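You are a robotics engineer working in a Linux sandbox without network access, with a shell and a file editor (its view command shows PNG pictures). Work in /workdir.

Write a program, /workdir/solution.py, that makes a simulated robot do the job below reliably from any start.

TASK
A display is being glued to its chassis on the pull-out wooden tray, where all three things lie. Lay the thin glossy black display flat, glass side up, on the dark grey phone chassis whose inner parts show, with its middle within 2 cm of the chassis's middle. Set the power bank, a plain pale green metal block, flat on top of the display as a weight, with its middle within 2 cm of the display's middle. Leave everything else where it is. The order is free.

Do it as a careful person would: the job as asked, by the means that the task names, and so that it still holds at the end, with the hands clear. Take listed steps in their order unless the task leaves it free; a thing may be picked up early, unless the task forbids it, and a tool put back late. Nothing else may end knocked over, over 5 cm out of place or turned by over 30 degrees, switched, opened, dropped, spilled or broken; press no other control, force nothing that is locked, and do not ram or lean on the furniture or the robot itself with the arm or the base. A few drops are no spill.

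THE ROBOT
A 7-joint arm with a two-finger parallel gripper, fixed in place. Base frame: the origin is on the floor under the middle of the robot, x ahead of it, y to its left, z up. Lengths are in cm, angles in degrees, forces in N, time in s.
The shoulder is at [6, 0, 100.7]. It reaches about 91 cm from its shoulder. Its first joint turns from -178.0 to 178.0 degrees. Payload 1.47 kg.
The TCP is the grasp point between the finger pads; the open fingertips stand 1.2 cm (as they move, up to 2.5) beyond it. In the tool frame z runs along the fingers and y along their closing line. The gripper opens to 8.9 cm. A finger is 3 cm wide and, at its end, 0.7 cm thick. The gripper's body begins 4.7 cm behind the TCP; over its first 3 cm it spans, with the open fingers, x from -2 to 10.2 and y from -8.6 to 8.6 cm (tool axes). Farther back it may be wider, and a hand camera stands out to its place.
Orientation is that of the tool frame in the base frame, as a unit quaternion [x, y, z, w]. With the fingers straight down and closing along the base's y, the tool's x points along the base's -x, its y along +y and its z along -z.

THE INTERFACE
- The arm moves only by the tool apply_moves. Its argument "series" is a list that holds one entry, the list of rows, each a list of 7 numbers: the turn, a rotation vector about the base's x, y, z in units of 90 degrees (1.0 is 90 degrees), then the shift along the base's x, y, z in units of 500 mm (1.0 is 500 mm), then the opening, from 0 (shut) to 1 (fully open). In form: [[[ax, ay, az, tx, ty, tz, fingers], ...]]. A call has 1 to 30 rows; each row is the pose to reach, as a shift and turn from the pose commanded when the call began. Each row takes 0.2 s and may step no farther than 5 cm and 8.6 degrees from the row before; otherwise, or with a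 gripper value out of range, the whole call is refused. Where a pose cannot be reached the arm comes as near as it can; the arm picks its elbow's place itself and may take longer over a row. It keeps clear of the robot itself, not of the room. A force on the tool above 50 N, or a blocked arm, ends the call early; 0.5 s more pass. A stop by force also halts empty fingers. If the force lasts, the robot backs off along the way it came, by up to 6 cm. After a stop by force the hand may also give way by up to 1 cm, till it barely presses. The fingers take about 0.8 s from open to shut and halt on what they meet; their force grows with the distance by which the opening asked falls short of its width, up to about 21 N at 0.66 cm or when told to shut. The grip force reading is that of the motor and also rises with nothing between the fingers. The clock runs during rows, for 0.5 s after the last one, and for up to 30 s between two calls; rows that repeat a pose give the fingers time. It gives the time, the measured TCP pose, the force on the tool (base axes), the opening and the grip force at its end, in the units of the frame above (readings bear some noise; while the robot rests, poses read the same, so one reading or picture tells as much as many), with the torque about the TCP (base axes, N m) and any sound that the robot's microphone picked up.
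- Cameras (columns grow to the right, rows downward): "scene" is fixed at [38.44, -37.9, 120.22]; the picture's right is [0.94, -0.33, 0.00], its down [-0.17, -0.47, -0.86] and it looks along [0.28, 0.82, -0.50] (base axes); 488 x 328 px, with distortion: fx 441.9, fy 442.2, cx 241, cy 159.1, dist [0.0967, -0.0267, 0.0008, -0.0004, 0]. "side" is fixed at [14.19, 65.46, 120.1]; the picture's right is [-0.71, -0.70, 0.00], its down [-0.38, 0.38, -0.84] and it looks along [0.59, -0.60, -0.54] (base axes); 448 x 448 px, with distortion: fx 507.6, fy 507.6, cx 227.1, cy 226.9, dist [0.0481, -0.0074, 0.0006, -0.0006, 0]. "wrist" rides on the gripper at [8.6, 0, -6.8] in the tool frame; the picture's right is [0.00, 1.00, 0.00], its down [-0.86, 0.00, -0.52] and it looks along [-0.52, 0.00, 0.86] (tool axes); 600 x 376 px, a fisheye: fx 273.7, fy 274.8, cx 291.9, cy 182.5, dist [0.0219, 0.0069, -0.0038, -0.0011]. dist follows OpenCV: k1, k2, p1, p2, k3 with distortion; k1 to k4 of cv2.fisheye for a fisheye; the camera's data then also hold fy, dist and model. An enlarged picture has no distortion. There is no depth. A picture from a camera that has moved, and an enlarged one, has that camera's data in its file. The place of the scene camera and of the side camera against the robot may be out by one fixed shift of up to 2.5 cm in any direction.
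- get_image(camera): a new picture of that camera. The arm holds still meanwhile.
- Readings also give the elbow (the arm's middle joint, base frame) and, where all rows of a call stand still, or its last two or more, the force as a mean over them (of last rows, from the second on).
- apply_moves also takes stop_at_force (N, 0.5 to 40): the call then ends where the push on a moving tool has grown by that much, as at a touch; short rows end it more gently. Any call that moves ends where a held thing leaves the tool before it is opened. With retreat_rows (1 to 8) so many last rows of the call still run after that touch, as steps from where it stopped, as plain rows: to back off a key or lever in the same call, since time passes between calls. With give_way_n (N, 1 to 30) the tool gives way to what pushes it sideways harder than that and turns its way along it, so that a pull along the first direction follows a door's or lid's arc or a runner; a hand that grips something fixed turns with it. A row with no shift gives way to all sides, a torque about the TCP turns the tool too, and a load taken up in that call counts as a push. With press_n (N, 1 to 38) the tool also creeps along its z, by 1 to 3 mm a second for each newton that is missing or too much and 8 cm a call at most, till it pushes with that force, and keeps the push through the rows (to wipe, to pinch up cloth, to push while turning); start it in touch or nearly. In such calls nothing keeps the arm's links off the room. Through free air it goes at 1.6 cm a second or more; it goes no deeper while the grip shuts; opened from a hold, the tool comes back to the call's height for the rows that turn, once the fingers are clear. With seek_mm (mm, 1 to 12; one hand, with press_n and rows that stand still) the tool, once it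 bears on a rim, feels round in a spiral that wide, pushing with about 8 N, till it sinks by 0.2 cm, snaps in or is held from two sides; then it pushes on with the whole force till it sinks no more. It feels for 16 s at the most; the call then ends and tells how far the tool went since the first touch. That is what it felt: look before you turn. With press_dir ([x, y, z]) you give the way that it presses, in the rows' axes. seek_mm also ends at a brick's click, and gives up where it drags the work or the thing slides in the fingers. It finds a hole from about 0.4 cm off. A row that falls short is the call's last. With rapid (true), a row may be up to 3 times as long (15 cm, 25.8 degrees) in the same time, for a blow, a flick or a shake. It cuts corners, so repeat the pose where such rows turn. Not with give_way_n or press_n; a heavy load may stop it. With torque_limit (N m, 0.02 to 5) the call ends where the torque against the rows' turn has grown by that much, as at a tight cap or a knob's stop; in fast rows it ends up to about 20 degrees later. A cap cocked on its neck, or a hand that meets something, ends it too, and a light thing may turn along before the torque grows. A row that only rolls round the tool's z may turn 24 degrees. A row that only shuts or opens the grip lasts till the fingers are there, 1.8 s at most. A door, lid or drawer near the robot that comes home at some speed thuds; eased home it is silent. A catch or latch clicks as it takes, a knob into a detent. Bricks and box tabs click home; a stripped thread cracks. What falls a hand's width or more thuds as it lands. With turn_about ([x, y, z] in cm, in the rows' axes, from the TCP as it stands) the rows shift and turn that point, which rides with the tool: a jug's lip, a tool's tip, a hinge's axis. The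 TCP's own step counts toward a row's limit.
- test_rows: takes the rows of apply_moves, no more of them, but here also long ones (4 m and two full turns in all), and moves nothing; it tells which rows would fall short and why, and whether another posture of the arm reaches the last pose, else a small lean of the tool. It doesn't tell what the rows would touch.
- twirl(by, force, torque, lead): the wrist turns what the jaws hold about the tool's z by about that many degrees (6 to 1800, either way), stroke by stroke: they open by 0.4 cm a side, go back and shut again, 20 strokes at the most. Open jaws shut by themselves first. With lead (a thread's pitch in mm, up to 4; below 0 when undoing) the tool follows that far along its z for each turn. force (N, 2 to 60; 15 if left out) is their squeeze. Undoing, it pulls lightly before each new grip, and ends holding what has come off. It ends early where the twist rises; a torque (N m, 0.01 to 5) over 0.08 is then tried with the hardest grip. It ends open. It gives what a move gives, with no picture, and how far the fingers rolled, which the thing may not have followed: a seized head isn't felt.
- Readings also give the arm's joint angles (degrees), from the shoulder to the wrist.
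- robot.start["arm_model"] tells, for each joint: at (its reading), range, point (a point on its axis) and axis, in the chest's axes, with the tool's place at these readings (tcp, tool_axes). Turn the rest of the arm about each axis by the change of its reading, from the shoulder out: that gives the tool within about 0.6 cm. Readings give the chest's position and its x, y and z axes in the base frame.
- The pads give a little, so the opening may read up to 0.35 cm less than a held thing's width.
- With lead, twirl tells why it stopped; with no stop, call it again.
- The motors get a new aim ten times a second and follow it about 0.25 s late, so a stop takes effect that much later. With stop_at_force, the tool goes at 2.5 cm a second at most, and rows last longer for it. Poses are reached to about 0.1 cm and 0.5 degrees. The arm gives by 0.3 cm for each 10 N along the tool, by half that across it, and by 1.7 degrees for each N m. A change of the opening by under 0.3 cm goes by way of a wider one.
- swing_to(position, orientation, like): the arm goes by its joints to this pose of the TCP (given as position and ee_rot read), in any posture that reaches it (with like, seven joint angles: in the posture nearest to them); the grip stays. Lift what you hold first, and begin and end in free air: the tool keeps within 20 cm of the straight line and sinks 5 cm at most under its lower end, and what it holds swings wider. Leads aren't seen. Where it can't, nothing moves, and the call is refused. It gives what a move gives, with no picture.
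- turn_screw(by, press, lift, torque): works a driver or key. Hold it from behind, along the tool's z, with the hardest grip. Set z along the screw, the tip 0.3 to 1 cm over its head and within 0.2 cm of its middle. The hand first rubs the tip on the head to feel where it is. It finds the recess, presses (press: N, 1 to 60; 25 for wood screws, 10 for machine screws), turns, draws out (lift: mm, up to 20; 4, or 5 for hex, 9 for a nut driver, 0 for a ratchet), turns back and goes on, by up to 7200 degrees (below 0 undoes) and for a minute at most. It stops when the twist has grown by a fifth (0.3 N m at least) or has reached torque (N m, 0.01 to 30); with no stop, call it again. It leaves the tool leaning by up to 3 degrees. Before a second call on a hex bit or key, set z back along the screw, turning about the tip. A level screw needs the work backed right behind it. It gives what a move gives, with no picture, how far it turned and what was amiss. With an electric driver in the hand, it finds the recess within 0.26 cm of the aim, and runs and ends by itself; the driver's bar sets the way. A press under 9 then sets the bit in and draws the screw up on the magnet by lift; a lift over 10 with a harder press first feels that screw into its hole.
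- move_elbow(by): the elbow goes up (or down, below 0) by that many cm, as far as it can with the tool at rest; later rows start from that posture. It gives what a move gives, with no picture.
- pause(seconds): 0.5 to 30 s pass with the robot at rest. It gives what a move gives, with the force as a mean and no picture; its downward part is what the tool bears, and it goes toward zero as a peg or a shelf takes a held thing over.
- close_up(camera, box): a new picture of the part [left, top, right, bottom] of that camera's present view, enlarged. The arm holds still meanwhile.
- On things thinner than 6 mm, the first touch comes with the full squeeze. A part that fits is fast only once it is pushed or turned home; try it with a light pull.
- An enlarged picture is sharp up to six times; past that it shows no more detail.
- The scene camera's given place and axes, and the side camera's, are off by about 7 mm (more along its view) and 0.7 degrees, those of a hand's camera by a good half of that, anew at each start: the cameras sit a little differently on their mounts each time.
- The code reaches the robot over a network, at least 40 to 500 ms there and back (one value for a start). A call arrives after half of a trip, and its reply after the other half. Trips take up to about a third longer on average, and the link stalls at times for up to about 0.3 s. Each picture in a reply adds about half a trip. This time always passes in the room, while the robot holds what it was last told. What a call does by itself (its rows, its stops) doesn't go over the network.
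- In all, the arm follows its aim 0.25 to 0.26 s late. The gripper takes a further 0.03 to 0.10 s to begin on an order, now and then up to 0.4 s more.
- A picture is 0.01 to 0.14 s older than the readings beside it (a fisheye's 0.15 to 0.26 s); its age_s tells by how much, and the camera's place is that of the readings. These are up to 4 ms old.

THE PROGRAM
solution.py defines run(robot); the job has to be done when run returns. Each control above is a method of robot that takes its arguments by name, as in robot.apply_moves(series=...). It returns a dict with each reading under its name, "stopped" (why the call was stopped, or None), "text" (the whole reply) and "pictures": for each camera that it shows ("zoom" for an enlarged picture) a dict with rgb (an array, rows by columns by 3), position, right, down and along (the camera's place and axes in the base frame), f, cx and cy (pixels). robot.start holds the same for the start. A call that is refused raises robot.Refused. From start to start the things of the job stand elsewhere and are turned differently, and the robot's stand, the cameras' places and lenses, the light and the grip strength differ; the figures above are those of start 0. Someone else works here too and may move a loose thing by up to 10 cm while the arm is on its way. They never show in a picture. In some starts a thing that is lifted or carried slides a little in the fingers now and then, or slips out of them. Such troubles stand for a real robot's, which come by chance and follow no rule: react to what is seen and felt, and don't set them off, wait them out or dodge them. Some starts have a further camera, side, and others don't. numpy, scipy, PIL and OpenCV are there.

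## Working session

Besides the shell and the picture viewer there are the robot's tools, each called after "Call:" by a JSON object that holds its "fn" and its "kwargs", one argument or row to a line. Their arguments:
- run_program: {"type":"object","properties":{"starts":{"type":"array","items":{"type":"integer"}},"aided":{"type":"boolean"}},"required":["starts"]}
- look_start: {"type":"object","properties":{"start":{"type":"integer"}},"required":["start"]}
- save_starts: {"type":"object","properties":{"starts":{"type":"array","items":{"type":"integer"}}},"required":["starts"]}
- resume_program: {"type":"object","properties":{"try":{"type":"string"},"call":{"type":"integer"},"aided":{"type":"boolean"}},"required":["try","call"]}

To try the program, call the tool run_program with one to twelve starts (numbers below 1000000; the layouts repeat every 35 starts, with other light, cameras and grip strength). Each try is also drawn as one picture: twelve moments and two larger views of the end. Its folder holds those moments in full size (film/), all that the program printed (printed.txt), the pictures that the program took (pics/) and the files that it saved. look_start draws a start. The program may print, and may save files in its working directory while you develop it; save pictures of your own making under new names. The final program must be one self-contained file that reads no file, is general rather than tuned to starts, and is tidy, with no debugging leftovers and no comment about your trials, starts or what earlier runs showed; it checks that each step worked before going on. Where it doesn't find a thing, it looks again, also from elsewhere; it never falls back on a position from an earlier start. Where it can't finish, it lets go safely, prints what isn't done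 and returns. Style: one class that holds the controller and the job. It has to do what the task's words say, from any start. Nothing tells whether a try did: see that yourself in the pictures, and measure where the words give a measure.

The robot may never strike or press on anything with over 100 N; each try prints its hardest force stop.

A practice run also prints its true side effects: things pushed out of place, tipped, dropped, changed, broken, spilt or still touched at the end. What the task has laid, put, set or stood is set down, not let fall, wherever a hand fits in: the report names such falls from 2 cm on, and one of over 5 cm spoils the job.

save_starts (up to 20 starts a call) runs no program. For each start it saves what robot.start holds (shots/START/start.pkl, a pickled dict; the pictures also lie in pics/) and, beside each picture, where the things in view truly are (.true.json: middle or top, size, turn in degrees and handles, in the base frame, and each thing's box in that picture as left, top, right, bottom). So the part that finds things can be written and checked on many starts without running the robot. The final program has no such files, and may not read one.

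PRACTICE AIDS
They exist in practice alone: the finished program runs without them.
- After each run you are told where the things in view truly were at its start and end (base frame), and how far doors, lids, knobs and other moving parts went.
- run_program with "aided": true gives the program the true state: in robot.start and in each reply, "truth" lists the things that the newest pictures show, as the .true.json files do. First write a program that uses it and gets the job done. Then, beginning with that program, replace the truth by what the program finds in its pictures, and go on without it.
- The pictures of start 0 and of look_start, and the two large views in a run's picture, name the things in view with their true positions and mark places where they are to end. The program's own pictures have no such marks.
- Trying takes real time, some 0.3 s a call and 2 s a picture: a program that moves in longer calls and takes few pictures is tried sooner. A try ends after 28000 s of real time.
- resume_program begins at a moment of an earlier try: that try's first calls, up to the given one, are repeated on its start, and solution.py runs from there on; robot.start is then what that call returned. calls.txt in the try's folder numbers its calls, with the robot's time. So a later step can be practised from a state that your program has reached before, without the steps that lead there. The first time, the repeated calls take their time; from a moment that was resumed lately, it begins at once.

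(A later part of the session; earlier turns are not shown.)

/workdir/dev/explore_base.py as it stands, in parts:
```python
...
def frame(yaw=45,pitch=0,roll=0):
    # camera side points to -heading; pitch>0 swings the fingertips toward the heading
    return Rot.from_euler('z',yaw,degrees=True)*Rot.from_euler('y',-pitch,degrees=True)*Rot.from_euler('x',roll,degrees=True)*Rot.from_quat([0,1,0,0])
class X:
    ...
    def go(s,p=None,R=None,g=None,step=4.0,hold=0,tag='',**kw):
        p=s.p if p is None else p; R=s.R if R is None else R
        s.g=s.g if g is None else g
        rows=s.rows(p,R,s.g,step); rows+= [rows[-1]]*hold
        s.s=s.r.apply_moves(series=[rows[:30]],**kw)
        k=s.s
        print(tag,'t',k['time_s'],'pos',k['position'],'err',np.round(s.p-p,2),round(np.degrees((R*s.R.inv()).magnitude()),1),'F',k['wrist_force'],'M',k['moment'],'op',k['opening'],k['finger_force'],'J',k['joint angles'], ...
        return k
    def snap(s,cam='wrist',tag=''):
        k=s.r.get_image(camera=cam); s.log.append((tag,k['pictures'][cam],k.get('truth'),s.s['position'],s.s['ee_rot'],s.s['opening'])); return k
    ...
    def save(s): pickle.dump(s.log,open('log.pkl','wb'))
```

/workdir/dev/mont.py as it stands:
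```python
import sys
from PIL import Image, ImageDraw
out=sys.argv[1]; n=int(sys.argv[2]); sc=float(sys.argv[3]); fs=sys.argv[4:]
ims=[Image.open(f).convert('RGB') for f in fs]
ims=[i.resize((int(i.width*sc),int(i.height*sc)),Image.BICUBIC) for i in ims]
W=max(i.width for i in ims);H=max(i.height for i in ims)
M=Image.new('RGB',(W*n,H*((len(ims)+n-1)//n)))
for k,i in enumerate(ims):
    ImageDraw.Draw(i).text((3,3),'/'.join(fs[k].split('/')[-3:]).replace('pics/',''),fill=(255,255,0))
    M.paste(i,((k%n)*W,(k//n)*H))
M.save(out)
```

View /workdir/dev/m.png

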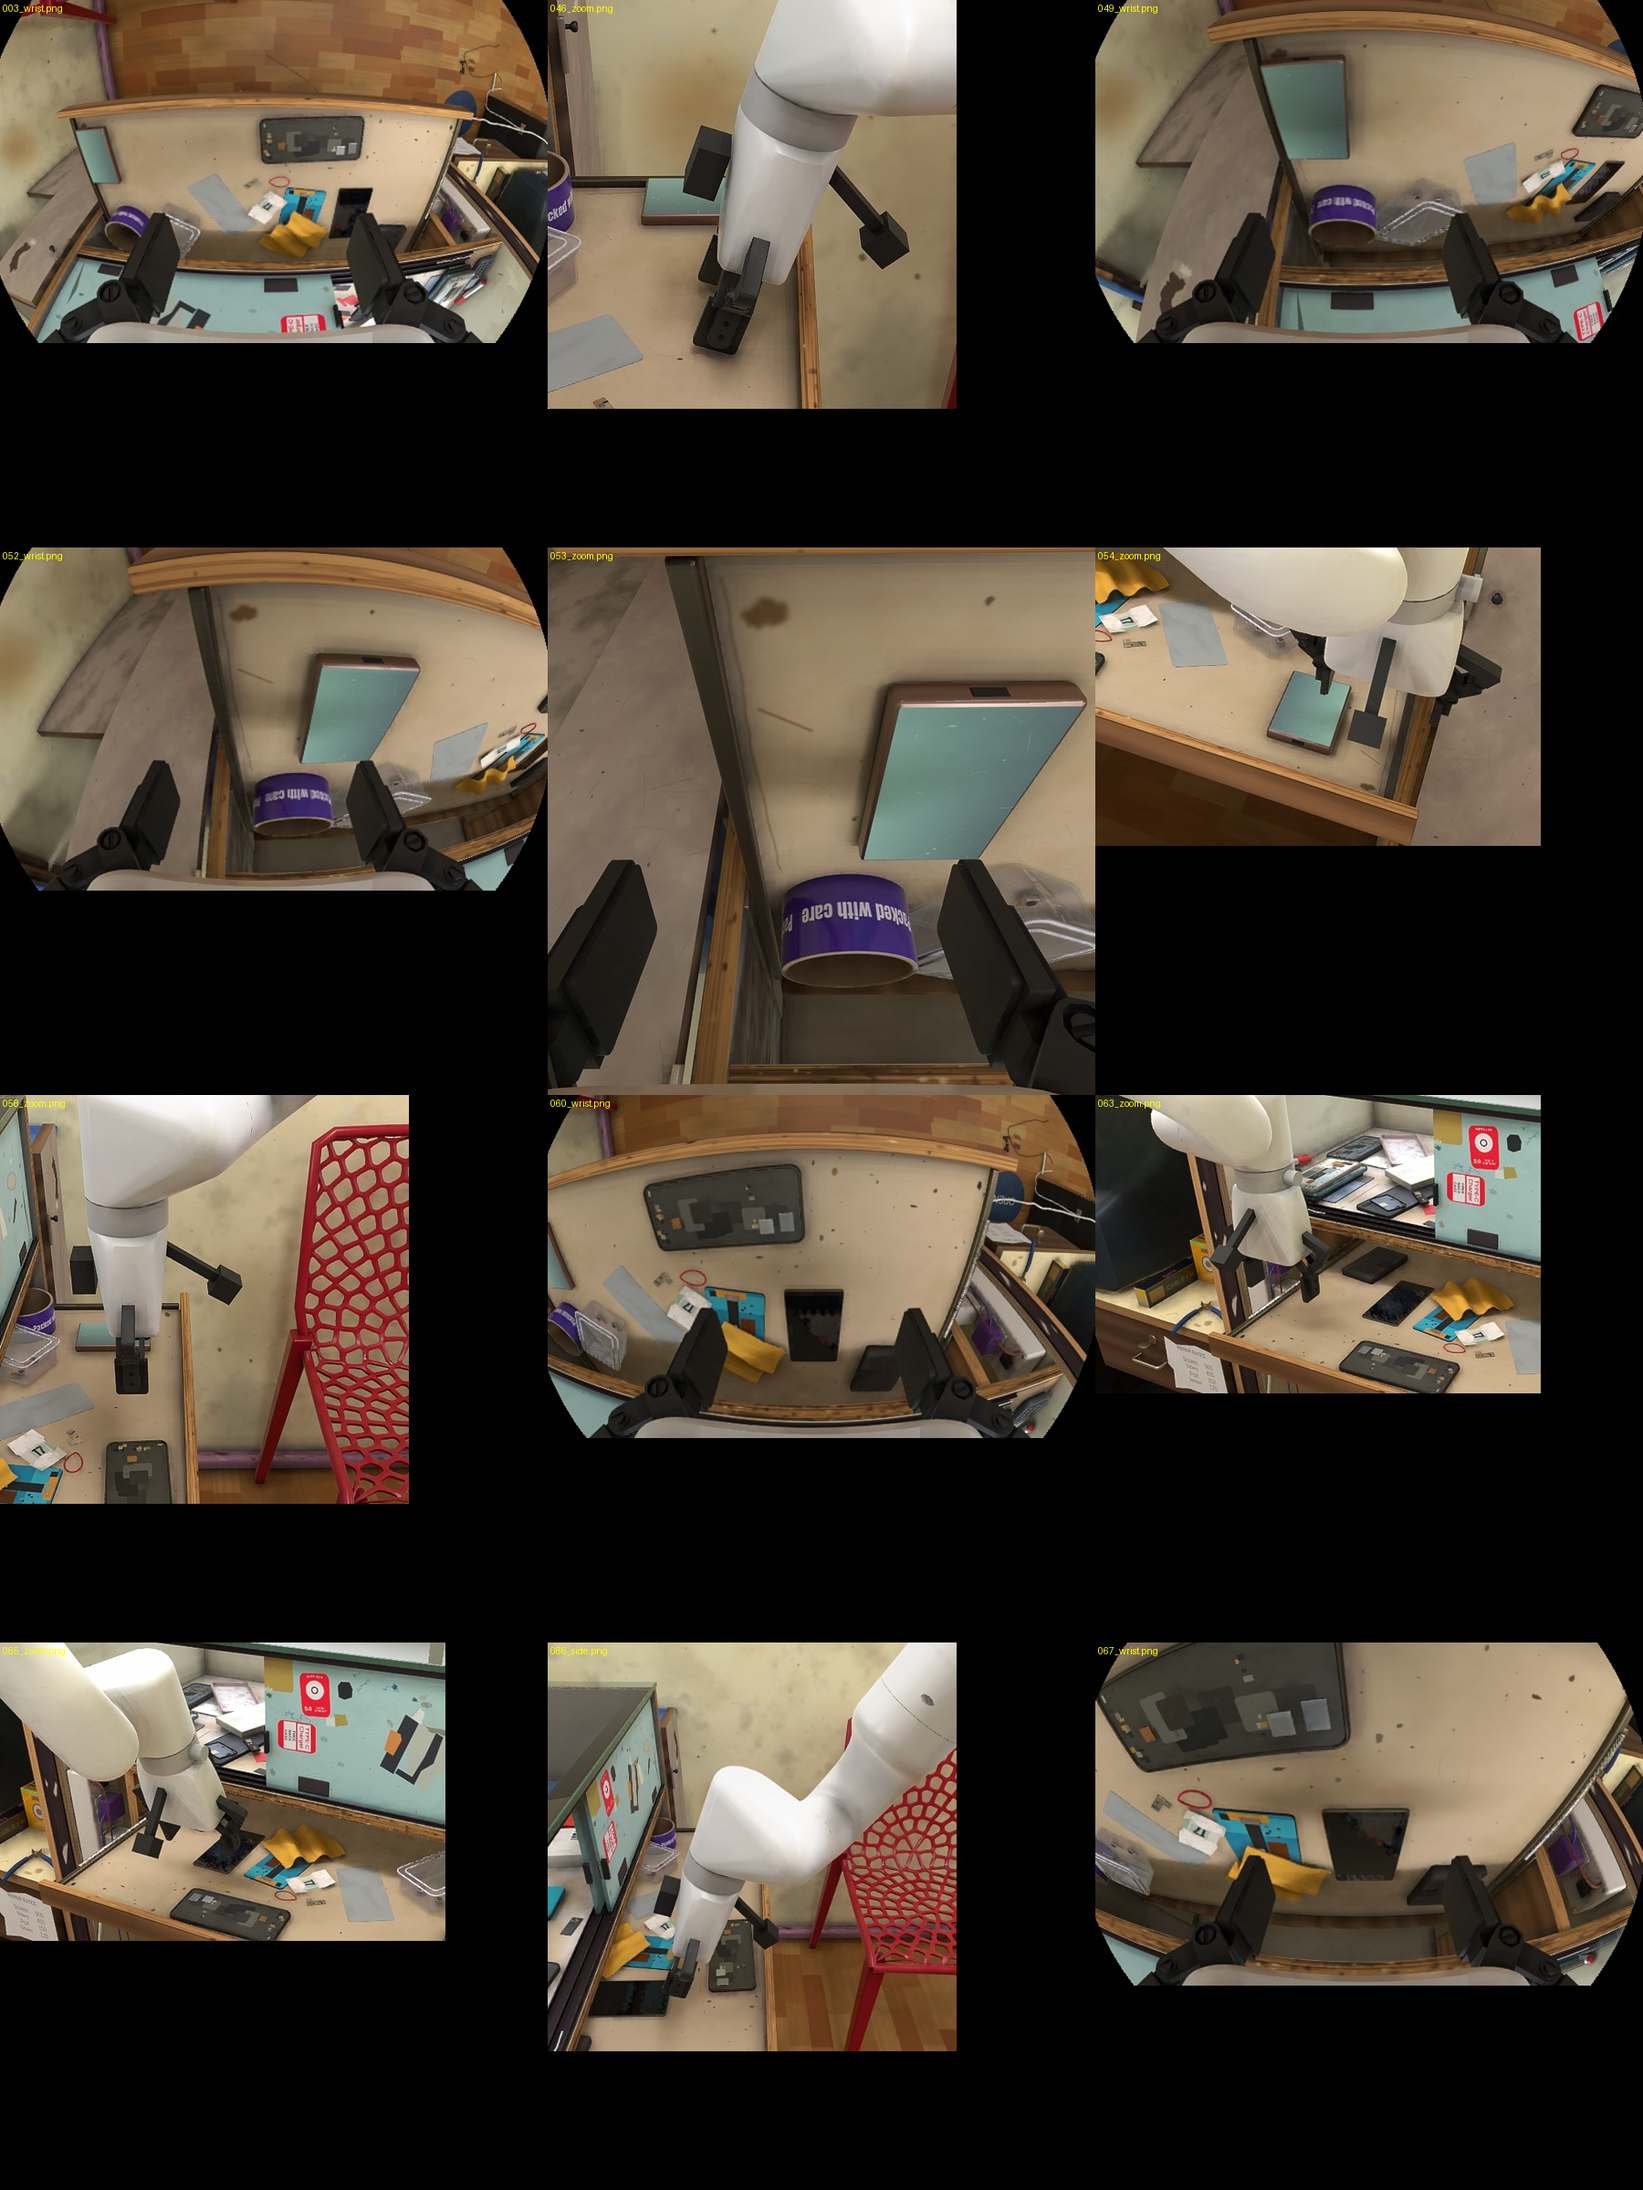

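```bash
cd /workdir; cat dev/explore_base.py > solution.py; cat >> solution.py <<'E'
ext=lambda w: np.interp(w,[0,5.88,6.4,6.86,7.57,8.89],[2.46,2.14,2.03,1.89,1.70,1.23])
def run(robot):
    x=X(robot)
    def see(tag,cam='wrist'):
        k=x.snap(cam,tag)
        for t in k['truth']:
            x.th[t['name']]=t
            if t['name'] in('old display','dark phone chassis','power bank'): print('      ',tag,t['name'],t['centre'],t.get('yaw'),t.get('tilt'),t.get('foot_top_z'))
    ch=np.array(x.th['dark phone chassis']['centre'])
    h=np.array(x.th['stickered sliding door']['centre'])-22.25*U+11.05*V; h[2]=0
    P=lambda u,v,z:h+U*u+V*v+Z*z
    x.s=robot.swing_to(position=list(P(0,0,92)),orientation=list(frame(45,0).as_quat()),like=[25,10,0,120,0,50,160])
    see('survey')
    def corner(R,w):  # TCP minus lowest contact point
        return -R.apply([1.2 if abs(R.apply([1,0,0])[2])>.02 else 0,0,ext(w)])
    for name,top in(('old display','dark phone chassis'),('power bank','old display')):
        pitch=20
        R=frame(45,pitch)
        def target():
            c=np.array(x.th[name]['centre']); g=c.copy(); g[2]=67
            g-=U*max(0,(c-h)@U-15.5)
            return c,g+corner(R,6.2)
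        c,g=target()
        x.go(g+Z*9-U*4,R,g=1,tag='look'); see('look')
        c,g=target()
        x.go(g+Z*2,R,g=0.8,tag='hover',hold=2); see('hover')
        c,g=target()
        x.go(g+Z*2,R,tag='hover')
        x.go(g-Z*1,R,step=0.2,stop_at_force=3,tag='touch')
        x.go(x.p+Z*(0.22 if name=='old display' else 0.3),R,tag='up')
        x.go(g=0,tag='shut',hold=2); see('shut')
        c=np.array(x.th[name]['centre'])
        off=x.R.inv().apply(c-x.p)
        x.go(x.p+Z*2,R,step=0.5,tag='lift'); see('lift')
        k=x.s=robot.pause(seconds=2); print(k['wrist_force'],k['moment'])
        x.go(x.p-U*max(0,(x.p-h)@U-11),R,step=1.5,tag='out'); see('out')
        R2=frame(x.th['dark phone chassis']['yaw']%180+90,pitch)
        def dest():
            t=x.th[top]; d=np.array(t['centre']); d[2]=t['foot_top_z'][1]+x.th[name]['size'][2]/2
            return d-R2.apply(off)
        x.go(dest()+Z*2,R2,step=2,tag='over'); see('over'); x.snap('side'); 
        x.go(dest()+Z*2,R2,step=2,tag='over')
        x.go(dest()-Z*1,R2,step=0.2,stop_at_force=3,tag='down'); see('down')
        x.go(g=0.82,tag='open',hold=1)
        x.go(x.p+Z*6,R2,step=1.5,tag='up'); see('released')
        x.go(P(2,2,82),frame(45,0),g=1); see('check')
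    x.save()
E
```

```text
(no output)
```

Call:
{"fn": "run_program", "kwargs": {
  "starts": [14,6],
  "aided": true
}}

```text
start 14: the program ran to its end; ended at 75 s after 52 calls; force stops 0; side effects: none; picture: runs/004_start14/film.png
truly, at the start (base frame, cm): old display middle [52.4, 46.7, 67.1], turned -45.0 degrees; dark phone chassis middle [50.2, 27.6, 67.3], turned 45.0 degrees; power bank middle [74.2, 9.0, 67.5], turned -45.0 degrees; rubber band middle [56.1, 31.9, 67.1]; metal bracket middle [59.5, 29.4, 67.1], turned -100.0 degrees; stickered sliding door middle [72.1, 28.9, 88.0], slid to 0.0 (shut 27.0, open 0.0); inner sliding door middle [72.9, 30.3, 88.0], slid to 0.0 (shut 36.0, open 0.0); small parts bag middle [61.0, 34.2, 67.3]; flex connector middle [58.6, 48.6, 78.1], turned 35.0 degrees; new display middle [59.8, 40.6, 67.1], turned -52.0 degrees; pull-out tray middle [63.1, 35.9, 66.3], slid to 20.0 (shut 0.0, open 20.0); display backing plate middle [66.6, 29.1, 67.0], turned -15.0 degrees; yellow cleaning cloth middle [62.4, 42.6, 67.9]; red opening pick middle [60.2, 53.8, 78.0], turned -8.0 degrees; scrap antenna bezel middle [53.8, 57.8, 78.7], turned -162.0 degrees; camera module middle [73.8, 26.3, 67.6], turned -45.0 degrees
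truly, at the end (base frame, cm): old display middle [50.2, 27.6, 67.8], turned 45.0 degrees; dark phone chassis middle [50.2, 27.6, 67.3], turned 45.0 degrees; power bank middle [50.2, 27.5, 68.5], turned 45.0 degrees; rubber band middle [56.1, 31.9, 67.1]; metal bracket middle [59.5, 29.4, 67.1], turned -100.0 degrees; small parts bag middle [60.9, 34.1, 67.3]; display backing plate middle [66.6, 29.1, 67.0], turned -15.0 degrees; pull-out tray middle [63.1, 35.9, 66.3], slid to 20.0 (shut 0.0, open 20.0); stickered sliding door middle [72.1, 28.9, 88.0], slid to 0.0 (shut 27.0, open 0.0); new display middle [59.8, 40.6, 67.1], turned -52.0 degrees; inner sliding door middle [72.9, 30.3, 88.0], slid to 0.0 (shut 36.0, open 0.0); flex connector middle [58.6, 48.6, 78.1], turned 35.0 degrees; yellow cleaning cloth middle [62.3, 42.6, 67.9]; camera module middle [73.8, 26.3, 67.6], turned -45.0 degrees; camera module middle [75.0, 23.5, 67.6], turned -15.0 degrees; clear box lid middle [76.6, 25.6, 70.6], turned -76.0 degrees
truly, parts that move: stickered sliding door slides from 270 (shut) to 0 (open) mm: 0 at the start, 0 to 0 on the way, 0 at the end; inner sliding door slides from 360 (shut) to 0 (open) mm: 0 at the start, 0 to 0 on the way, 0 at the end; pull-out tray slides from 0 (shut) to 200 (open) mm: 200 at the start, 200 to 200 on the way, 200 at the end
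      lift dark phone chassis [50.2, 27.6, 67.3] 45.0 0 [67.0, 67.7]
       lift power bank [74.2, 9.0, 69.5] -45.0 1 [68.9, 70.1]
[0.1, -0.8, -0.6] [0.0, -0.01, 0.0]
out t 59.4 pos [74.41, 9.24, 71.59] err [ 0.03 -0.02  0.09] 0.5 F [-0.7, 0.3, -1.1] M [0.01, 0.01, 0.02] op 6.18 25.8 J [-0.7, 54.2, 8.0, 84.7, 15.0, 26.9, 125.2] None []
       out old display [50.2, 27.6, 67.8] 45.0 0 [67.7, 68.0]
       out dark phone chassis [50.2, 27.6, 67.3] 45.0 0 [67.0, 67.7]
       out power bank [74.2, 9.0, 69.6] -45.0 0 [69.0, 70.2]
over t 63.6 pos [50.01, 27.74, 72.56] err [ 0.06 -0.06 -0.03] 0.6 F [0.0, -0.8, -1.0] M [0.02, 0.02, -0.01] op 6.18 25.8 J [-3.3, 41.6, 31.5, 110.0, -3.1, 41.0, 70.7] None []
       over old display [50.2, 27.6, 67.8] 45.0 0 [67.7, 68.0]
       over dark phone chassis [50.2, 27.6, 67.3] 45.0 0 [67.0, 67.7]
       over power bank [50.2, 27.5, 70.6] 45.0 1 [70.0, 71.2]
over t 65.0 pos [49.91, 27.92, 72.62] err [-0.04  0.12  0.03] 0.4 F [0.5, -0.1, -1.8] M [0.04, -0.02, 0.01] op 6.18 25.2 J [-3.6, 41.7, 31.9, 110.0, -3.0, 41.1, 69.9] None []
down t 68.3 pos [50.01, 27.76, 70.52] err [ 0.06 -0.04  0.93] 0.4 F [-0.1, -0.4, 0.0] M [0.01, -0.05, 0.02] op 6.18 25.6 J [-2.5, 44.4, 30.5, 109.3, -3.7, 39.0, 69.5] stopped in row 13: the force on the tool changed by as much as was asked; the commanded pose now lies on the row's line, as far along as the tool got []
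       down old display [50.2, 27.6, 67.8] 45.0 0 [67.7, 68.0]
       down dark phone chassis [50.2, 27.6, 67.3] 45.0 0 [67.0, 67.7]
       down power bank [50.2, 27.5, 68.5] 45.0 0 [68.0, 69.1]
open t 69.8 pos [50.01, 27.76, 70.53] err [0.   0.   0.01] 0.5 F [-0.5, 0.2, 0.7] M [0.0, -0.01, 0.01] op 7.31 0.0 J [-2.5, 44.3, 30.4, 109.5, -3.5, 38.8, 69.9] None []
up t 71.3 pos [49.87, 27.76, 76.46] err [-0.14  0.   -0.07] 0.4 F [0.5, 0.1, 0.6] M [0.03, 0.01, 0.01] op 7.31 0.1 J [-4.3, 36.3, 33.1, 110.5, -0.7, 45.4, 69.9] None []
       released old display [50.2, 27.6, 67.8] 45.0 0 [67.7, 68.0]
       released dark phone chassis [50.2, 27.6, 67.3] 45.0 0 [67.0, 67.7]
       released power bank [50.2, 27.5, 68.5] 45.0 0 [68.0, 69.1]
 t 75.2 pos [48.57, 23.78, 82.04] err [ 0.02 -0.03  0.04] 0.4 F [-0.5, 0.8, -0.2] M [0.0, 0.0, 0.02] op 8.88 0.0 J [20.4, 15.6, 9.1, 123.7, -4.3, 40.9, 167.5] None []
       check old display [50.2, 27.6, 67.8] 45.0 0 [67.7, 68.0]
       check dark phone chassis [50.2, 27.6, 67.3] 45.0 0 [67.0, 67.7]
       check power bank [50.2, 27.5, 68.5] 45.0 0 [68.0, 69.1]

start 6: the program ran to its end; ended at 87 s after 52 calls; force stops 0; side effects: none; picture: runs/004_start6/film.png
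truly, at the start (base frame, cm): old display middle [43.1, 53.5, 67.1], turned -45.0 degrees; dark phone chassis middle [53.7, 31.1, 67.3], turned 45.0 degrees; power bank middle [78.6, 11.6, 67.5], turned -45.0 degrees; rubber band middle [59.6, 35.4, 67.1]; flex connector middle [62.2, 52.1, 78.1], turned 34.0 degrees; metal bracket middle [63.1, 32.9, 67.1], turned -100.0 degrees; scrap antenna bezel middle [57.4, 61.3, 78.7], turned -162.0 degrees; small parts bag middle [64.6, 37.7, 67.3]; new display middle [63.3, 44.1, 67.1], turned -52.0 degrees; red opening pick middle [63.8, 57.3, 78.0], turned -8.0 degrees; yellow cleaning cloth middle [65.8, 46.1, 67.9]; flip cover middle [54.7, 61.9, 67.6], turned -52.0 degrees; pull-out tray middle [66.7, 39.4, 66.3], slid to 20.0 (shut 0.0, open 20.0); switch board rocker middle [39.5, 71.9, 71.5], turned to -9.0 degrees (shut -9.0, open 9.0); phone case middle [60.3, 63.5, 78.2], turned -55.0 degrees; stickered sliding door middle [75.6, 32.4, 88.0], slid to 0.0 (shut 27.0, open 0.0)
truly, at the end (base frame, cm): old display middle [51.6, 38.7, 67.8], turned 14.0 degrees; dark phone chassis middle [53.7, 31.1, 67.3], turned 45.0 degrees; power bank middle [57.8, 30.3, 68.4], turned 17.0 degrees; rubber band middle [59.7, 35.4, 67.1]; metal bracket middle [63.1, 32.9, 67.1], turned -100.0 degrees; small parts bag middle [64.4, 37.6, 67.3]; display backing plate middle [70.1, 32.6, 67.0], turned -15.0 degrees; pull-out tray middle [66.7, 39.4, 66.3], slid to 19.99 (shut 0.0, open 20.0); stickered sliding door middle [75.6, 32.4, 88.0], slid to 0.0 (shut 27.0, open 0.0); new display middle [63.3, 44.1, 67.1], turned -52.0 degrees; inner sliding door middle [76.4, 33.8, 88.0], slid to 0.0 (shut 36.0, open 0.0); flex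 connector middle [62.2, 52.1, 78.1], turned 34.0 degrees; yellow cleaning cloth middle [65.8, 46.1, 67.9]; camera module middle [77.4, 29.9, 67.6], turned -45.0 degrees; clear box lid middle [80.1, 29.1, 70.6], turned -76.0 degrees; clear parts box middle [80.1, 29.1, 68.7], turned -76.0 degrees
truly, parts that move: pull-out tray slides from 0 (shut) to 200 (open) mm: 200 at the start, 199.9 to 200 on the way, 199.9 at the end; switch board rocker turns from -9 (shut) to 9 (open) degrees: -9 at the start, -9 to -9 on the way, -9 at the end; stickered sliding door slides from 270 (shut) to 0 (open) mm: 0 at the start, 0 to 0 on the way, 0 at the end; inner sliding door slides from 360 (shut) to 0 (open) mm: 0 at the start, 0 to 0 on the way, 0 at the end; grey wicket flap turns from 0 (shut) to 88 (open) degrees: 0 at the start, 0 to 0 on the way, 0 at the end
lift power bank [78.6, 11.7, 69.5] -45.0 0 [68.9, 70.1]
[-0.7, 0.0, -1.0] [0.02, 0.0, 0.0]
out t 66.2 pos [78.96, 12.01, 72.36] err [0. 0. 0.] 0.2 F [-1.2, 0.6, -1.1] M [0.01, 0.0, 0.02] op 6.19 27.6 J [14.8, 64.1, -13.0, 64.4, 36.2, 40.6, 120.2] None []
       out old display [50.7, 37.7, 67.8] 22.0 0 [67.7, 68.0]
       out dark phone chassis [53.7, 31.1, 67.3] 45.0 0 [67.0, 67.7]
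       out power bank [78.6, 11.7, 69.5] -45.0 0 [68.9, 70.1]
over t 70.9 pos [57.39, 31.73, 73.29] err [ 7.05 -6.32 -0.15] 22.2 F [-0.4, 1.1, 0.0] M [-0.12, -0.07, 0.02] op 0.02 2.7 J [22.8, 44.2, 4.0, 95.0, 26.1, 42.7, 73.3] stopped in row 17: the held thing left the tool; the commanded pose is now the measured one []
       over old display [50.6, 37.7, 67.8] 22.0 0 [67.7, 68.0]
       over dark phone chassis [53.7, 31.1, 67.3] 45.0 0 [67.0, 67.7]
       over power bank [57.7, 30.1, 68.4] 19.0 2 [67.6, 69.2]
over t 74.0 pos [50.39, 37.81, 73.4] err [ 0.15 -0.24 -0.04] 0.5 F [-0.3, 0.0, 0.0] M [0.01, 0.03, 0.01] op 0.02 23.1 J [28.2, 43.4, 7.6, 96.0, 19.5, 46.3, 65.1] None []
down t 78.0 pos [50.2, 38.11, 70.78] err [-0.04  0.06  0.34] 0.3 F [0.2, 0.3, 0.3] M [0.02, -0.01, 0.0] op 0.02 22.2 J [28.4, 46.9, 7.9, 94.7, 19.8, 44.6, 64.2] stopped in row 15: the force on the tool changed by as much as was asked; the commanded pose now lies on the row's line, as far along as the tool got []
       down old display [50.6, 37.8, 67.8] 22.0 0 [67.7, 68.0]
       down dark phone chassis [53.7, 31.1, 67.3] 45.0 0 [67.0, 67.7]
       down power bank [57.7, 30.1, 68.4] 19.0 2 [67.6, 69.2]
open t 80.4 pos [50.23, 38.1, 70.76] err [ 0.03 -0.01 -0.02] 0.0 F [0.8, 0.1, -0.1] M [-0.04, 0.02, 0.01] op 7.35 0.0 J [28.4, 46.9, 7.9, 94.7, 19.8, 44.6, 64.2] None []
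up t 82.1 pos [50.15, 38.05, 76.78] err [-0.08 -0.05  0.02] 0.3 F [-0.4, -0.5, 1.0] M [-0.02, 0.01, -0.01] op 7.35 0.0 J [28.0, 39.5, 7.9, 96.5, 19.7, 49.7, 65.8] None []
       released old display [51.6, 38.7, 67.8] 14.0 1 [67.6, 68.1]
       released dark phone chassis [53.7, 31.1, 67.3] 45.0 0 [67.0, 67.7]
       released power bank [57.8, 30.3, 68.4] 17.0 2 [67.6, 69.2]
 t 86.3 pos [52.1, 27.34, 81.94] err [ 0.05  0.03 -0.06] 0.2 F [-0.4, 0.8, -1.2] M [0.07, -0.03, -0.03] op 8.88 0.0 J [49.6, 24.8, -20.4, 111.8, 11.9, 45.5, 157.3] None []
       check old display [51.6, 38.7, 67.8] 14.0 1 [67.6, 68.1]
       check dark phone chassis [53.7, 31.1, 67.3] 45.0 0 [67.0, 67.7]
       check power bank [57.8, 30.3, 68.4] 17.0 2 [67.6, 69.2]
```

```bash
cd /workdir; cut -c1-250 runs/004_start14/printed.txt | grep -v "      .*\(chassis\|bank\)" | head -32; echo; cut -c1-300 runs/004_start6/printed.txt | grep -v "      .*\(chassis\)" | head -75
```

```text
       survey old display [52.4, 46.7, 67.1] -45.0 0 [67.0, 67.3]
look t 9.7 pos [46.06, 40.17, 78.5] err [ 0.02 -0.17  0.14] 0.2 F [-0.3, 1.1, -0.4] M [0.0, -0.05, -0.01] op 8.9 0.0 J [53.8, 25.8, -7.6, 124.3, 12.5, 10.5, 170.8] None []
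       look old display [52.4, 46.7, 67.1] -45.0 0 [67.0, 67.3]
hover t 12.4 pos [48.92, 43.36, 71.3] err [ 0.05  0.19 -0.06] 0.3 F [-0.6, -0.5, -0.1] M [0.01, -0.04, 0.0] op 7.07 0.0 J [57.3, 42.4, -9.5, 110.6, 31.2, 8.6, 156.5] None []
       hover old display [52.4, 46.7, 67.1] -45.0 0 [67.0, 67.3]
hover t 13.7 pos [48.8, 43.14, 71.29] err [-0.07 -0.03 -0.07] 0.3 F [-0.1, -0.4, -0.4] M [0.0, -0.01, -0.01] op 7.07 0.0 J [57.1, 42.1, -9.3, 111.2, 31.3, 8.3, 156.2] None []
touch t 17.0 pos [48.89, 43.21, 69.27] err [0.02 0.04 0.91] 0.4 F [0.3, 0.3, 0.6] M [0.0, 0.04, 0.04] op 7.13 0.3 J [56.1, 45.3, -7.9, 109.6, 31.9, 6.5, 155.1] stopped in row 13: the force on the tool changed by as much as was asked; the commanded po
up t 17.9 pos [48.89, 43.22, 69.46] err [ 0.    0.01 -0.03] 0.3 F [0.6, -0.2, 0.1] M [0.0, -0.04, -0.01] op 7.08 0.0 J [56.3, 45.0, -8.2, 109.8, 31.8, 6.6, 155.2] None []
shut t 19.5 pos [48.93, 43.21, 69.49] err [ 0.04 -0.01  0.03] 0.4 F [-0.3, 0.3, 0.3] M [0.0, 0.01, -0.02] op 6.2 25.2 J [56.6, 45.0, -8.4, 109.7, 32.0, 6.7, 155.6] None []
       shut old display [52.5, 46.7, 67.2] -45.0 0 [67.0, 67.3]
lift t 21.3 pos [48.88, 43.24, 71.41] err [-0.05  0.03 -0.08] 0.3 F [0.7, -0.5, -0.7] M [-0.01, 0.02, -0.03] op 6.2 26.0 J [58.3, 42.3, -10.5, 110.9, 31.5, 8.8, 156.5] None []
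       lift old display [52.4, 46.8, 69.1] -45.0 0 [69.0, 69.3]
[0.5, -0.4, -1.1] [-0.01, 0.01, 0.03]
out t 25.7 pos [45.4, 39.71, 71.43] err [ 0.05 -0.04 -0.03] 0.5 F [0.4, -0.2, 0.0] M [0.0, -0.01, 0.02] op 6.2 25.8 J [54.5, 36.2, -4.7, 122.4, 34.7, 1.6, 151.3] None []
       out old display [48.9, 43.3, 69.1] -45.0 0 [68.9, 69.3]
over t 29.3 pos [53.68, 24.05, 72.19] err [-0.02  0.01  0.06] 0.2 F [0.2, 0.6, -0.7] M [-0.07, 0.0, -0.04] op 6.2 26.0 J [-1.3, 42.7, 24.6, 104.3, 1.9, 44.9, 62.2] None []
       over old display [50.2, 27.5, 69.8] 45.0 0 [69.6, 70.0]
over t 30.7 pos [53.67, 24.04, 72.09] err [-0.03  0.   -0.04] 0.3 F [-0.4, 0.4, -0.6] M [0.02, -0.01, 0.0] op 6.2 25.9 J [-1.6, 42.8, 24.7, 104.6, 2.3, 44.4, 61.9] None []
down t 33.8 pos [53.74, 24.07, 70.19] err [0.04 0.03 1.06] 0.3 F [0.7, 0.6, 1.0] M [-0.01, 0.03, 0.0] op 6.2 25.6 J [-0.8, 45.4, 23.8, 103.8, 1.9, 42.7, 61.6] stopped in row 12: the force on the tool changed by as much as was asked; the commanded pos
       down old display [50.2, 27.6, 67.9] 45.0 0 [67.7, 68.0]
open t 35.3 pos [53.73, 24.12, 70.17] err [-0.01  0.05 -0.02] 0.4 F [-0.2, -0.1, -0.9] M [0.0, -0.03, 0.0] op 7.29 0.1 J [-0.4, 45.4, 23.6, 103.5, 1.6, 43.1, 61.8] None []
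up t 36.8 pos [53.65, 23.95, 76.24] err [-0.08 -0.17  0.07] 0.2 F [0.5, 0.3, 0.1] M [-0.03, 0.0, -0.03] op 7.29 0.0 J [-2.0, 37.5, 25.3, 104.9, 3.7, 49.2, 62.0] None []
       released old display [50.2, 27.6, 67.8] 45.0 0 [67.7, 68.0]
 t 40.8 pos [48.66, 23.94, 81.99] err [ 0.11  0.13 -0.01] 0.1 F [1.3, -1.2, -0.4] M [0.05, 0.0, -0.02] op 8.91 0.1 J [26.3, 15.8, 3.1, 123.3, -1.3, 40.9, 165.1] None []
       check old display [50.2, 27.6, 67.8] 45.0 0 [67.7, 68.0]
look t 44.1 pos [71.58, 6.55, 78.43] err [-0.09  0.08  0.07] 0.4 F [-1.1, 0.0, 0.5] M [-0.01, -0.02, -0.02] op 8.91 0.0 J [-5.0, 40.9, 9.7, 96.0, 14.9, 29.3, 124.5] None []
       look old display [50.2, 27.6, 67.8] 45.0 0 [67.7, 68.0]
hover t 46.8 pos [74.6, 9.25, 71.28] err [ 0.1  -0.05 -0.08] 0.3 F [0.7, -0.3, -1.1] M [0.0, -0.03, -0.03] op 7.08 0.1 J [-0.9, 55.1, 8.2, 83.4, 14.2, 27.7, 125.9] None []
       hover old display [50.2, 27.6, 67.8] 45.0 0 [67.7, 68.0]
hover t 48.0 pos [74.49, 9.26, 71.38] err [-0.01 -0.04  0.02] 0.3 F [-0.1, -0.3, 0.3] M [0.0, 0.0, 0.03] op 7.08 0.1 J [-0.7, 54.7, 8.0, 83.9, 14.4, 27.4, 126.4] None []
touch t 51.4 pos [74.45, 9.26, 69.25] err [-0.05 -0.04  0.89] 0.2 F [-1.6, 0.4, 0.9] M [-0.02, 0.01, 0.0] op 7.08 0.3 J [-0.6, 57.5, 8.1, 82.8, 14.7, 25.8, 125.6] stopped in row 13: the force on the tool changed by as much as was asked; the commanded
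up t 52.3 pos [74.44, 9.25, 69.58] err [-0.01 -0.01  0.03] 0.3 F [-0.4, 0.5, -0.5] M [0.01, 0.0, 0.02] op 7.08 0.1 J [-0.8, 57.0, 8.2, 83.0, 14.7, 26.2, 125.2] None []

       survey old display [43.1, 53.5, 67.1] -45.0 0 [67.0, 67.3]
       survey power bank [78.6, 11.6, 67.5] -45.0 0 [67.0, 68.1]
look t 10.3 pos [40.77, 51.01, 78.39] err [0.2  0.04 0.03] 0.2 F [-0.5, 0.4, -0.1] M [-0.02, 0.02, 0.0] op 8.85 0.1 J [80.1, 35.7, -23.7, 110.9, 25.3, 18.2, 174.9] None []
       look old display [43.1, 53.5, 67.1] -45.0 0 [67.0, 67.3]
       look power bank [78.6, 11.6, 67.5] -45.0 0 [67.0, 68.1]
hover t 13.5 pos [43.18, 53.78, 71.29] err [-0.22 -0.02 -0.07] 0.2 F [-0.3, 0.3, -0.2] M [-0.02, -0.04, 0.0] op 7.08 0.0 J [81.2, 52.3, -26.1, 97.6, 43.6, 18.6, 163.0] None []
       hover old display [43.1, 53.5, 67.1] -45.0 0 [67.0, 67.3]
       hover power bank [78.6, 11.6, 67.5] -45.0 0 [67.0, 68.1]
hover t 15.1 pos [43.46, 53.81, 71.42] err [0.06 0.01 0.06] 0.2 F [0.8, 0.9, -0.8] M [-0.02, -0.01, -0.02] op 7.08 0.0 J [81.0, 52.4, -26.2, 97.2, 43.5, 18.9, 163.0] None []
touch t 18.8 pos [43.43, 53.81, 69.27] err [0.03 0.01 0.91] 0.3 F [-0.1, -0.6, 0.9] M [-0.02, 0.02, 0.0] op 7.08 0.0 J [79.9, 55.2, -24.8, 95.5, 44.1, 17.8, 162.7] stopped in row 14: the force on the tool changed by as much as was asked; the commanded pose now lies on the row's line, as far along as
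up t 19.8 pos [43.35, 53.72, 69.47] err [-0.08 -0.09 -0.02] 0.1 F [0.5, -0.6, 0.4] M [0.0, 0.03, 0.0] op 7.08 0.0 J [79.7, 54.6, -24.4, 96.2, 44.5, 17.2, 162.1] None []
shut t 21.5 pos [43.34, 53.73, 69.49] err [-0.01  0.01  0.02] 0.3 F [0.2, 0.1, 0.1] M [-0.01, -0.02, 0.05] op 6.2 27.2 J [79.8, 54.6, -24.4, 96.3, 44.5, 17.0, 162.1] None []
       shut old display [43.1, 53.5, 67.2] -45.0 0 [67.0, 67.3]
       shut power bank [78.6, 11.6, 67.5] -45.0 0 [67.0, 68.1]
lift t 23.8 pos [43.35, 53.79, 71.51] err [0.01 0.06 0.02] 0.6 F [-0.2, 0.1, -0.2] M [0.02, -0.01, 0.03] op 6.2 27.4 J [81.9, 52.5, -27.2, 97.2, 42.9, 19.6, 164.3] None []
       lift old display [43.2, 53.5, 69.2] -46.0 0 [69.0, 69.4]
       lift power bank [78.6, 11.6, 67.5] -45.0 0 [67.0, 68.1]
[0.0, -0.2, 0.0] [0.01, 0.02, 0.01]
out t 28.6 pos [40.78, 51.16, 71.55] err [-0.08 -0.07  0.05] 0.3 F [0.0, 0.3, 0.9] M [-0.01, -0.01, -0.04] op 6.2 27.5 J [82.9, 47.0, -24.7, 106.8, 45.6, 13.8, 160.3] None []
       out old display [40.6, 51.0, 69.2] -45.0 0 [69.1, 69.4]
       out power bank [78.6, 11.6, 67.5] -45.0 0 [67.0, 68.1]
over t 32.4 pos [51.12, 35.24, 71.92] err [-2.35  3.89 -0.22] 18.6 F [0.3, -1.0, -1.0] M [0.12, 0.1, 0.0] op 0.0 12.5 J [32.5, 40.7, 0.6, 104.0, 32.7, 37.5, 69.9] stopped in row 12: the held thing left the tool; the commanded pose is now the measured one []
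       over old display [49.1, 36.1, 67.8] 21.0 0 [67.7, 68.0]
       over power bank [78.6, 11.6, 67.5] -45.0 0 [67.0, 68.1]
over t 35.0 pos [53.23, 31.68, 72.23] err [-0.24  0.33  0.09] 0.2 F [-0.9, -0.6, -0.5] M [0.0, 0.0, 0.01] op 0.0 20.5 J [27.0, 43.8, 1.0, 96.4, 24.9, 48.9, 54.8] None []
down t 37.9 pos [53.37, 31.51, 70.7] err [-0.1   0.16  1.56] 0.1 F [0.1, 0.0, 1.5] M [-0.02, -0.03, 0.01] op 0.0 20.2 J [26.8, 45.7, 1.1, 95.8, 25.1, 47.6, 54.2] stopped in row 10: the force on the tool changed by as much as was asked; the commanded pose now lies on the row's line, as far along as t
       down old display [49.1, 36.1, 67.8] 21.0 0 [67.7, 68.0]
       down power bank [78.6, 11.6, 67.5] -45.0 0 [67.0, 68.1]
open t 40.5 pos [53.35, 31.51, 70.65] err [-0.02  0.   -0.05] 0.2 F [-0.2, -0.8, -0.5] M [-0.03, 0.0, 0.02] op 7.29 0.0 J [26.8, 45.7, 1.2, 95.9, 25.1, 47.4, 54.1] None []
up t 42.2 pos [53.31, 31.45, 76.69] err [-0.04 -0.06  0.04] 0.2 F [0.5, 0.1, -1.9] M [-0.02, 0.02, -0.01] op 7.29 0.1 J [27.1, 38.4, 0.4, 97.2, 23.7, 53.1, 56.6] None []
       released old display [50.7, 37.7, 67.8] 22.0 0 [67.7, 68.0]
       released power bank [78.6, 11.6, 67.5] -45.0 0 [67.0, 68.1]
 t 46.4 pos [52.11, 27.34, 82.0] err [0.06 0.03 0.  ] 0.5 F [-0.7, 0.3, 0.5] M [-0.01, 0.04, 0.02] op 8.9 0.0 J [54.1, 25.4, -25.5, 112.0, 15.5, 45.6, 154.8] None []
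       check old display [50.7, 37.7, 67.8] 22.0 0 [67.7, 68.0]
       check power bank [78.6, 11.6, 67.5] -45.0 0 [67.0, 68.1]
look t 49.8 pos [76.04, 9.11, 78.28] err [-0.03  0.04 -0.08] 0.1 F [0.7, -0.3, -0.3] M [-0.03, -0.01, 0.01] op 8.9 0.1 J [15.0, 50.5, -14.2, 79.1, 36.7, 40.6, 116.2] None []
       look old display [50.7, 37.7, 67.8] 22.0 0 [67.7, 68.0]
       look power bank [78.6, 11.6, 67.5] -45.0 0 [67.0, 68.1]
hover t 52.0 pos [78.84, 11.84, 71.46] err [-0.06 -0.06  0.1 ] 0.2 F [0.2, -0.4, 0.8] M [0.0, 0.02, 0.0] op 7.08 0.1 J [14.6, 64.8, -12.7, 64.6, 36.6, 39.7, 119.5] None []
       hover old display [50.7, 37.7, 67.8] 22.0 0 [67.7, 68.0]
       hover power bank [78.6, 11.6, 67.5] -45.0 0 [67.0, 68.1]
hover t 53.7 pos [78.93, 11.92, 71.36] err [0.03 0.02 0.  ] 0.2 F [1.3, -0.2, 0.0] M [-0.01, 0.0, -0.01] op 7.08 0.0 J [14.6, 65.2, -12.7, 64.0, 36.5, 39.8, 119.7] None []
touch t 56.5 pos [78.99, 11.88, 70.05] err [ 0.09 -0.02  1.69] 0.4 F [0.6, 1.0, 1.1] M [-0.05, -0.02, 0.02] op 7.08 0.1 J [14.2, 67.4, -12.5, 62.0, 36.4, 39.9, 119.9] stopped in row 10: the force on the tool changed by as much as was asked; the commanded pose now lies on the row's line, as far along
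up t 57.6 pos [78.91, 11.94, 70.34] err [-0.08  0.06 -0.01] 0.4 F [0.4, -0.5, 0.4] M [0.02, -0.01, 0.03] op 7.08 0.1 J [14.1, 66.4, -11.9, 63.6, 37.1, 38.9, 119.0] None []
shut t 59.5 pos [78.94, 11.94, 70.39] err [0.03 0.   0.05] 0.2 F [0.0, 1.0, 2.3] M [0.04, 0.03, 0.03] op 6.19 28.0 J [14.1, 66.4, -12.0, 63.5, 37.0, 39.0, 119.0] None []
       shut old display [50.7, 37.7, 67.8] 22.0 0 [67.7, 68.0]
       shut power bank [78.6, 11.6, 67.5] -45.0 0 [67.0, 68.1]
lift t 61.7 pos [78.96, 12.02, 72.39] err [0.02 0.08 0.  ] 0.1 F [-0.2, -0.7, -0.8] M [-0.04, 0.02, 0.0] op 6.19 27.7 J [14.8, 64.1, -13.0, 64.4, 36.2, 40.6, 120.2] None []
       lift old display [50.7, 37.7, 67.8] 22.0 0 [67.7, 68.0]
       lift power bank [78.6, 11.7, 69.5] -45.0 0 [68.9, 70.1]
[-0.7, 0.0, -1.0] [0.02, 0.0, 0.0]
out t 66.2 pos [78.96, 12.01, 72.36] err [0. 0. 0.] 0.2 F [-1.2, 0.6, -1.1] M [0.01, 0.0, 0.02] op 6.19 27.6 J [14.8, 64.1, -13.0, 64.4, 36.2, 40.6, 120.2] None []
       out old display [50.7, 37.7, 67.8] 22.0 0 [67.7, 68.0]
       out power bank [78.6, 11.7, 69.5] -45.0 0 [68.9, 70.1]
over t 70.9 pos [57.39, 31.73, 73.29] err [ 7.05 -6.32 -0.15] 22.2 F [-0.4, 1.1, 0.0] M [-0.12, -0.07, 0.02] op 0.02 2.7 J [22.8, 44.2, 4.0, 95.0, 26.1, 42.7, 73.3] stopped in row 17: the held thing left the tool; the commanded pose is now the measured one []
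       over old display [50.6, 37.7, 67.8] 22.0 0 [67.7, 68.0]
       over power bank [57.7, 30.1, 68.4] 19.0 2 [67.6, 69.2]
over t 74.0 pos [50.39, 37.81, 73.4] err [ 0.15 -0.24 -0.04] 0.5 F [-0.3, 0.0, 0.0] M [0.01, 0.03, 0.01] op 0.02 23.1 J [28.2, 43.4, 7.6, 96.0, 19.5, 46.3, 65.1] None []
down t 78.0 pos [50.2, 38.11, 70.78] err [-0.04  0.06  0.34] 0.3 F [0.2, 0.3, 0.3] M [0.02, -0.01, 0.0] op 0.02 22.2 J [28.4, 46.9, 7.9, 94.7, 19.8, 44.6, 64.2] stopped in row 15: the force on the tool changed by as much as was asked; the commanded pose now lies on the row's line, as far along as th
       down old display [50.6, 37.8, 67.8] 22.0 0 [67.7, 68.0]
       down power bank [57.7, 30.1, 68.4] 19.0 2 [67.6, 69.2]
open t 80.4 pos [50.23, 38.1, 70.76] err [ 0.03 -0.01 -0.02] 0.0 F [0.8, 0.1, -0.1] M [-0.04, 0.02, 0.01] op 7.35 0.0 J [28.4, 46.9, 7.9, 94.7, 19.8, 44.6, 64.2] None []
up t 82.1 pos [50.15, 38.05, 76.78] err [-0.08 -0.05  0.02] 0.3 F [-0.4, -0.5, 1.0] M [-0.02, 0.01, -0.01] op 7.35 0.0 J [28.0, 39.5, 7.9, 96.5, 19.7, 49.7, 65.8] None []
       released old display [51.6, 38.7, 67.8] 14.0 1 [67.6, 68.1]
       released power bank [57.8, 30.3, 68.4] 17.0 2 [67.6, 69.2]
 t 86.3 pos [52.1, 27.34, 81.94] err [ 0.05  0.03 -0.06] 0.2 F [-0.4, 0.8, -1.2] M [0.07, -0.03, -0.03] op 8.88 0.0 J [49.6, 24.8, -20.4, 111.8, 11.9, 45.5, 157.3] None []
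       check old display [51.6, 38.7, 67.8] 14.0 1 [67.6, 68.1]
       check power bank [57.8, 30.3, 68.4] 17.0 2 [67.6, 69.2]
```

```bash
cd /workdir/runs/004_start14/pics; python3 ../../../dev/mont.py /workdir/dev/m.png 3 1 $(ls *wrist.png | tail -n +2 | head -18)
```

```text
(no output)
```

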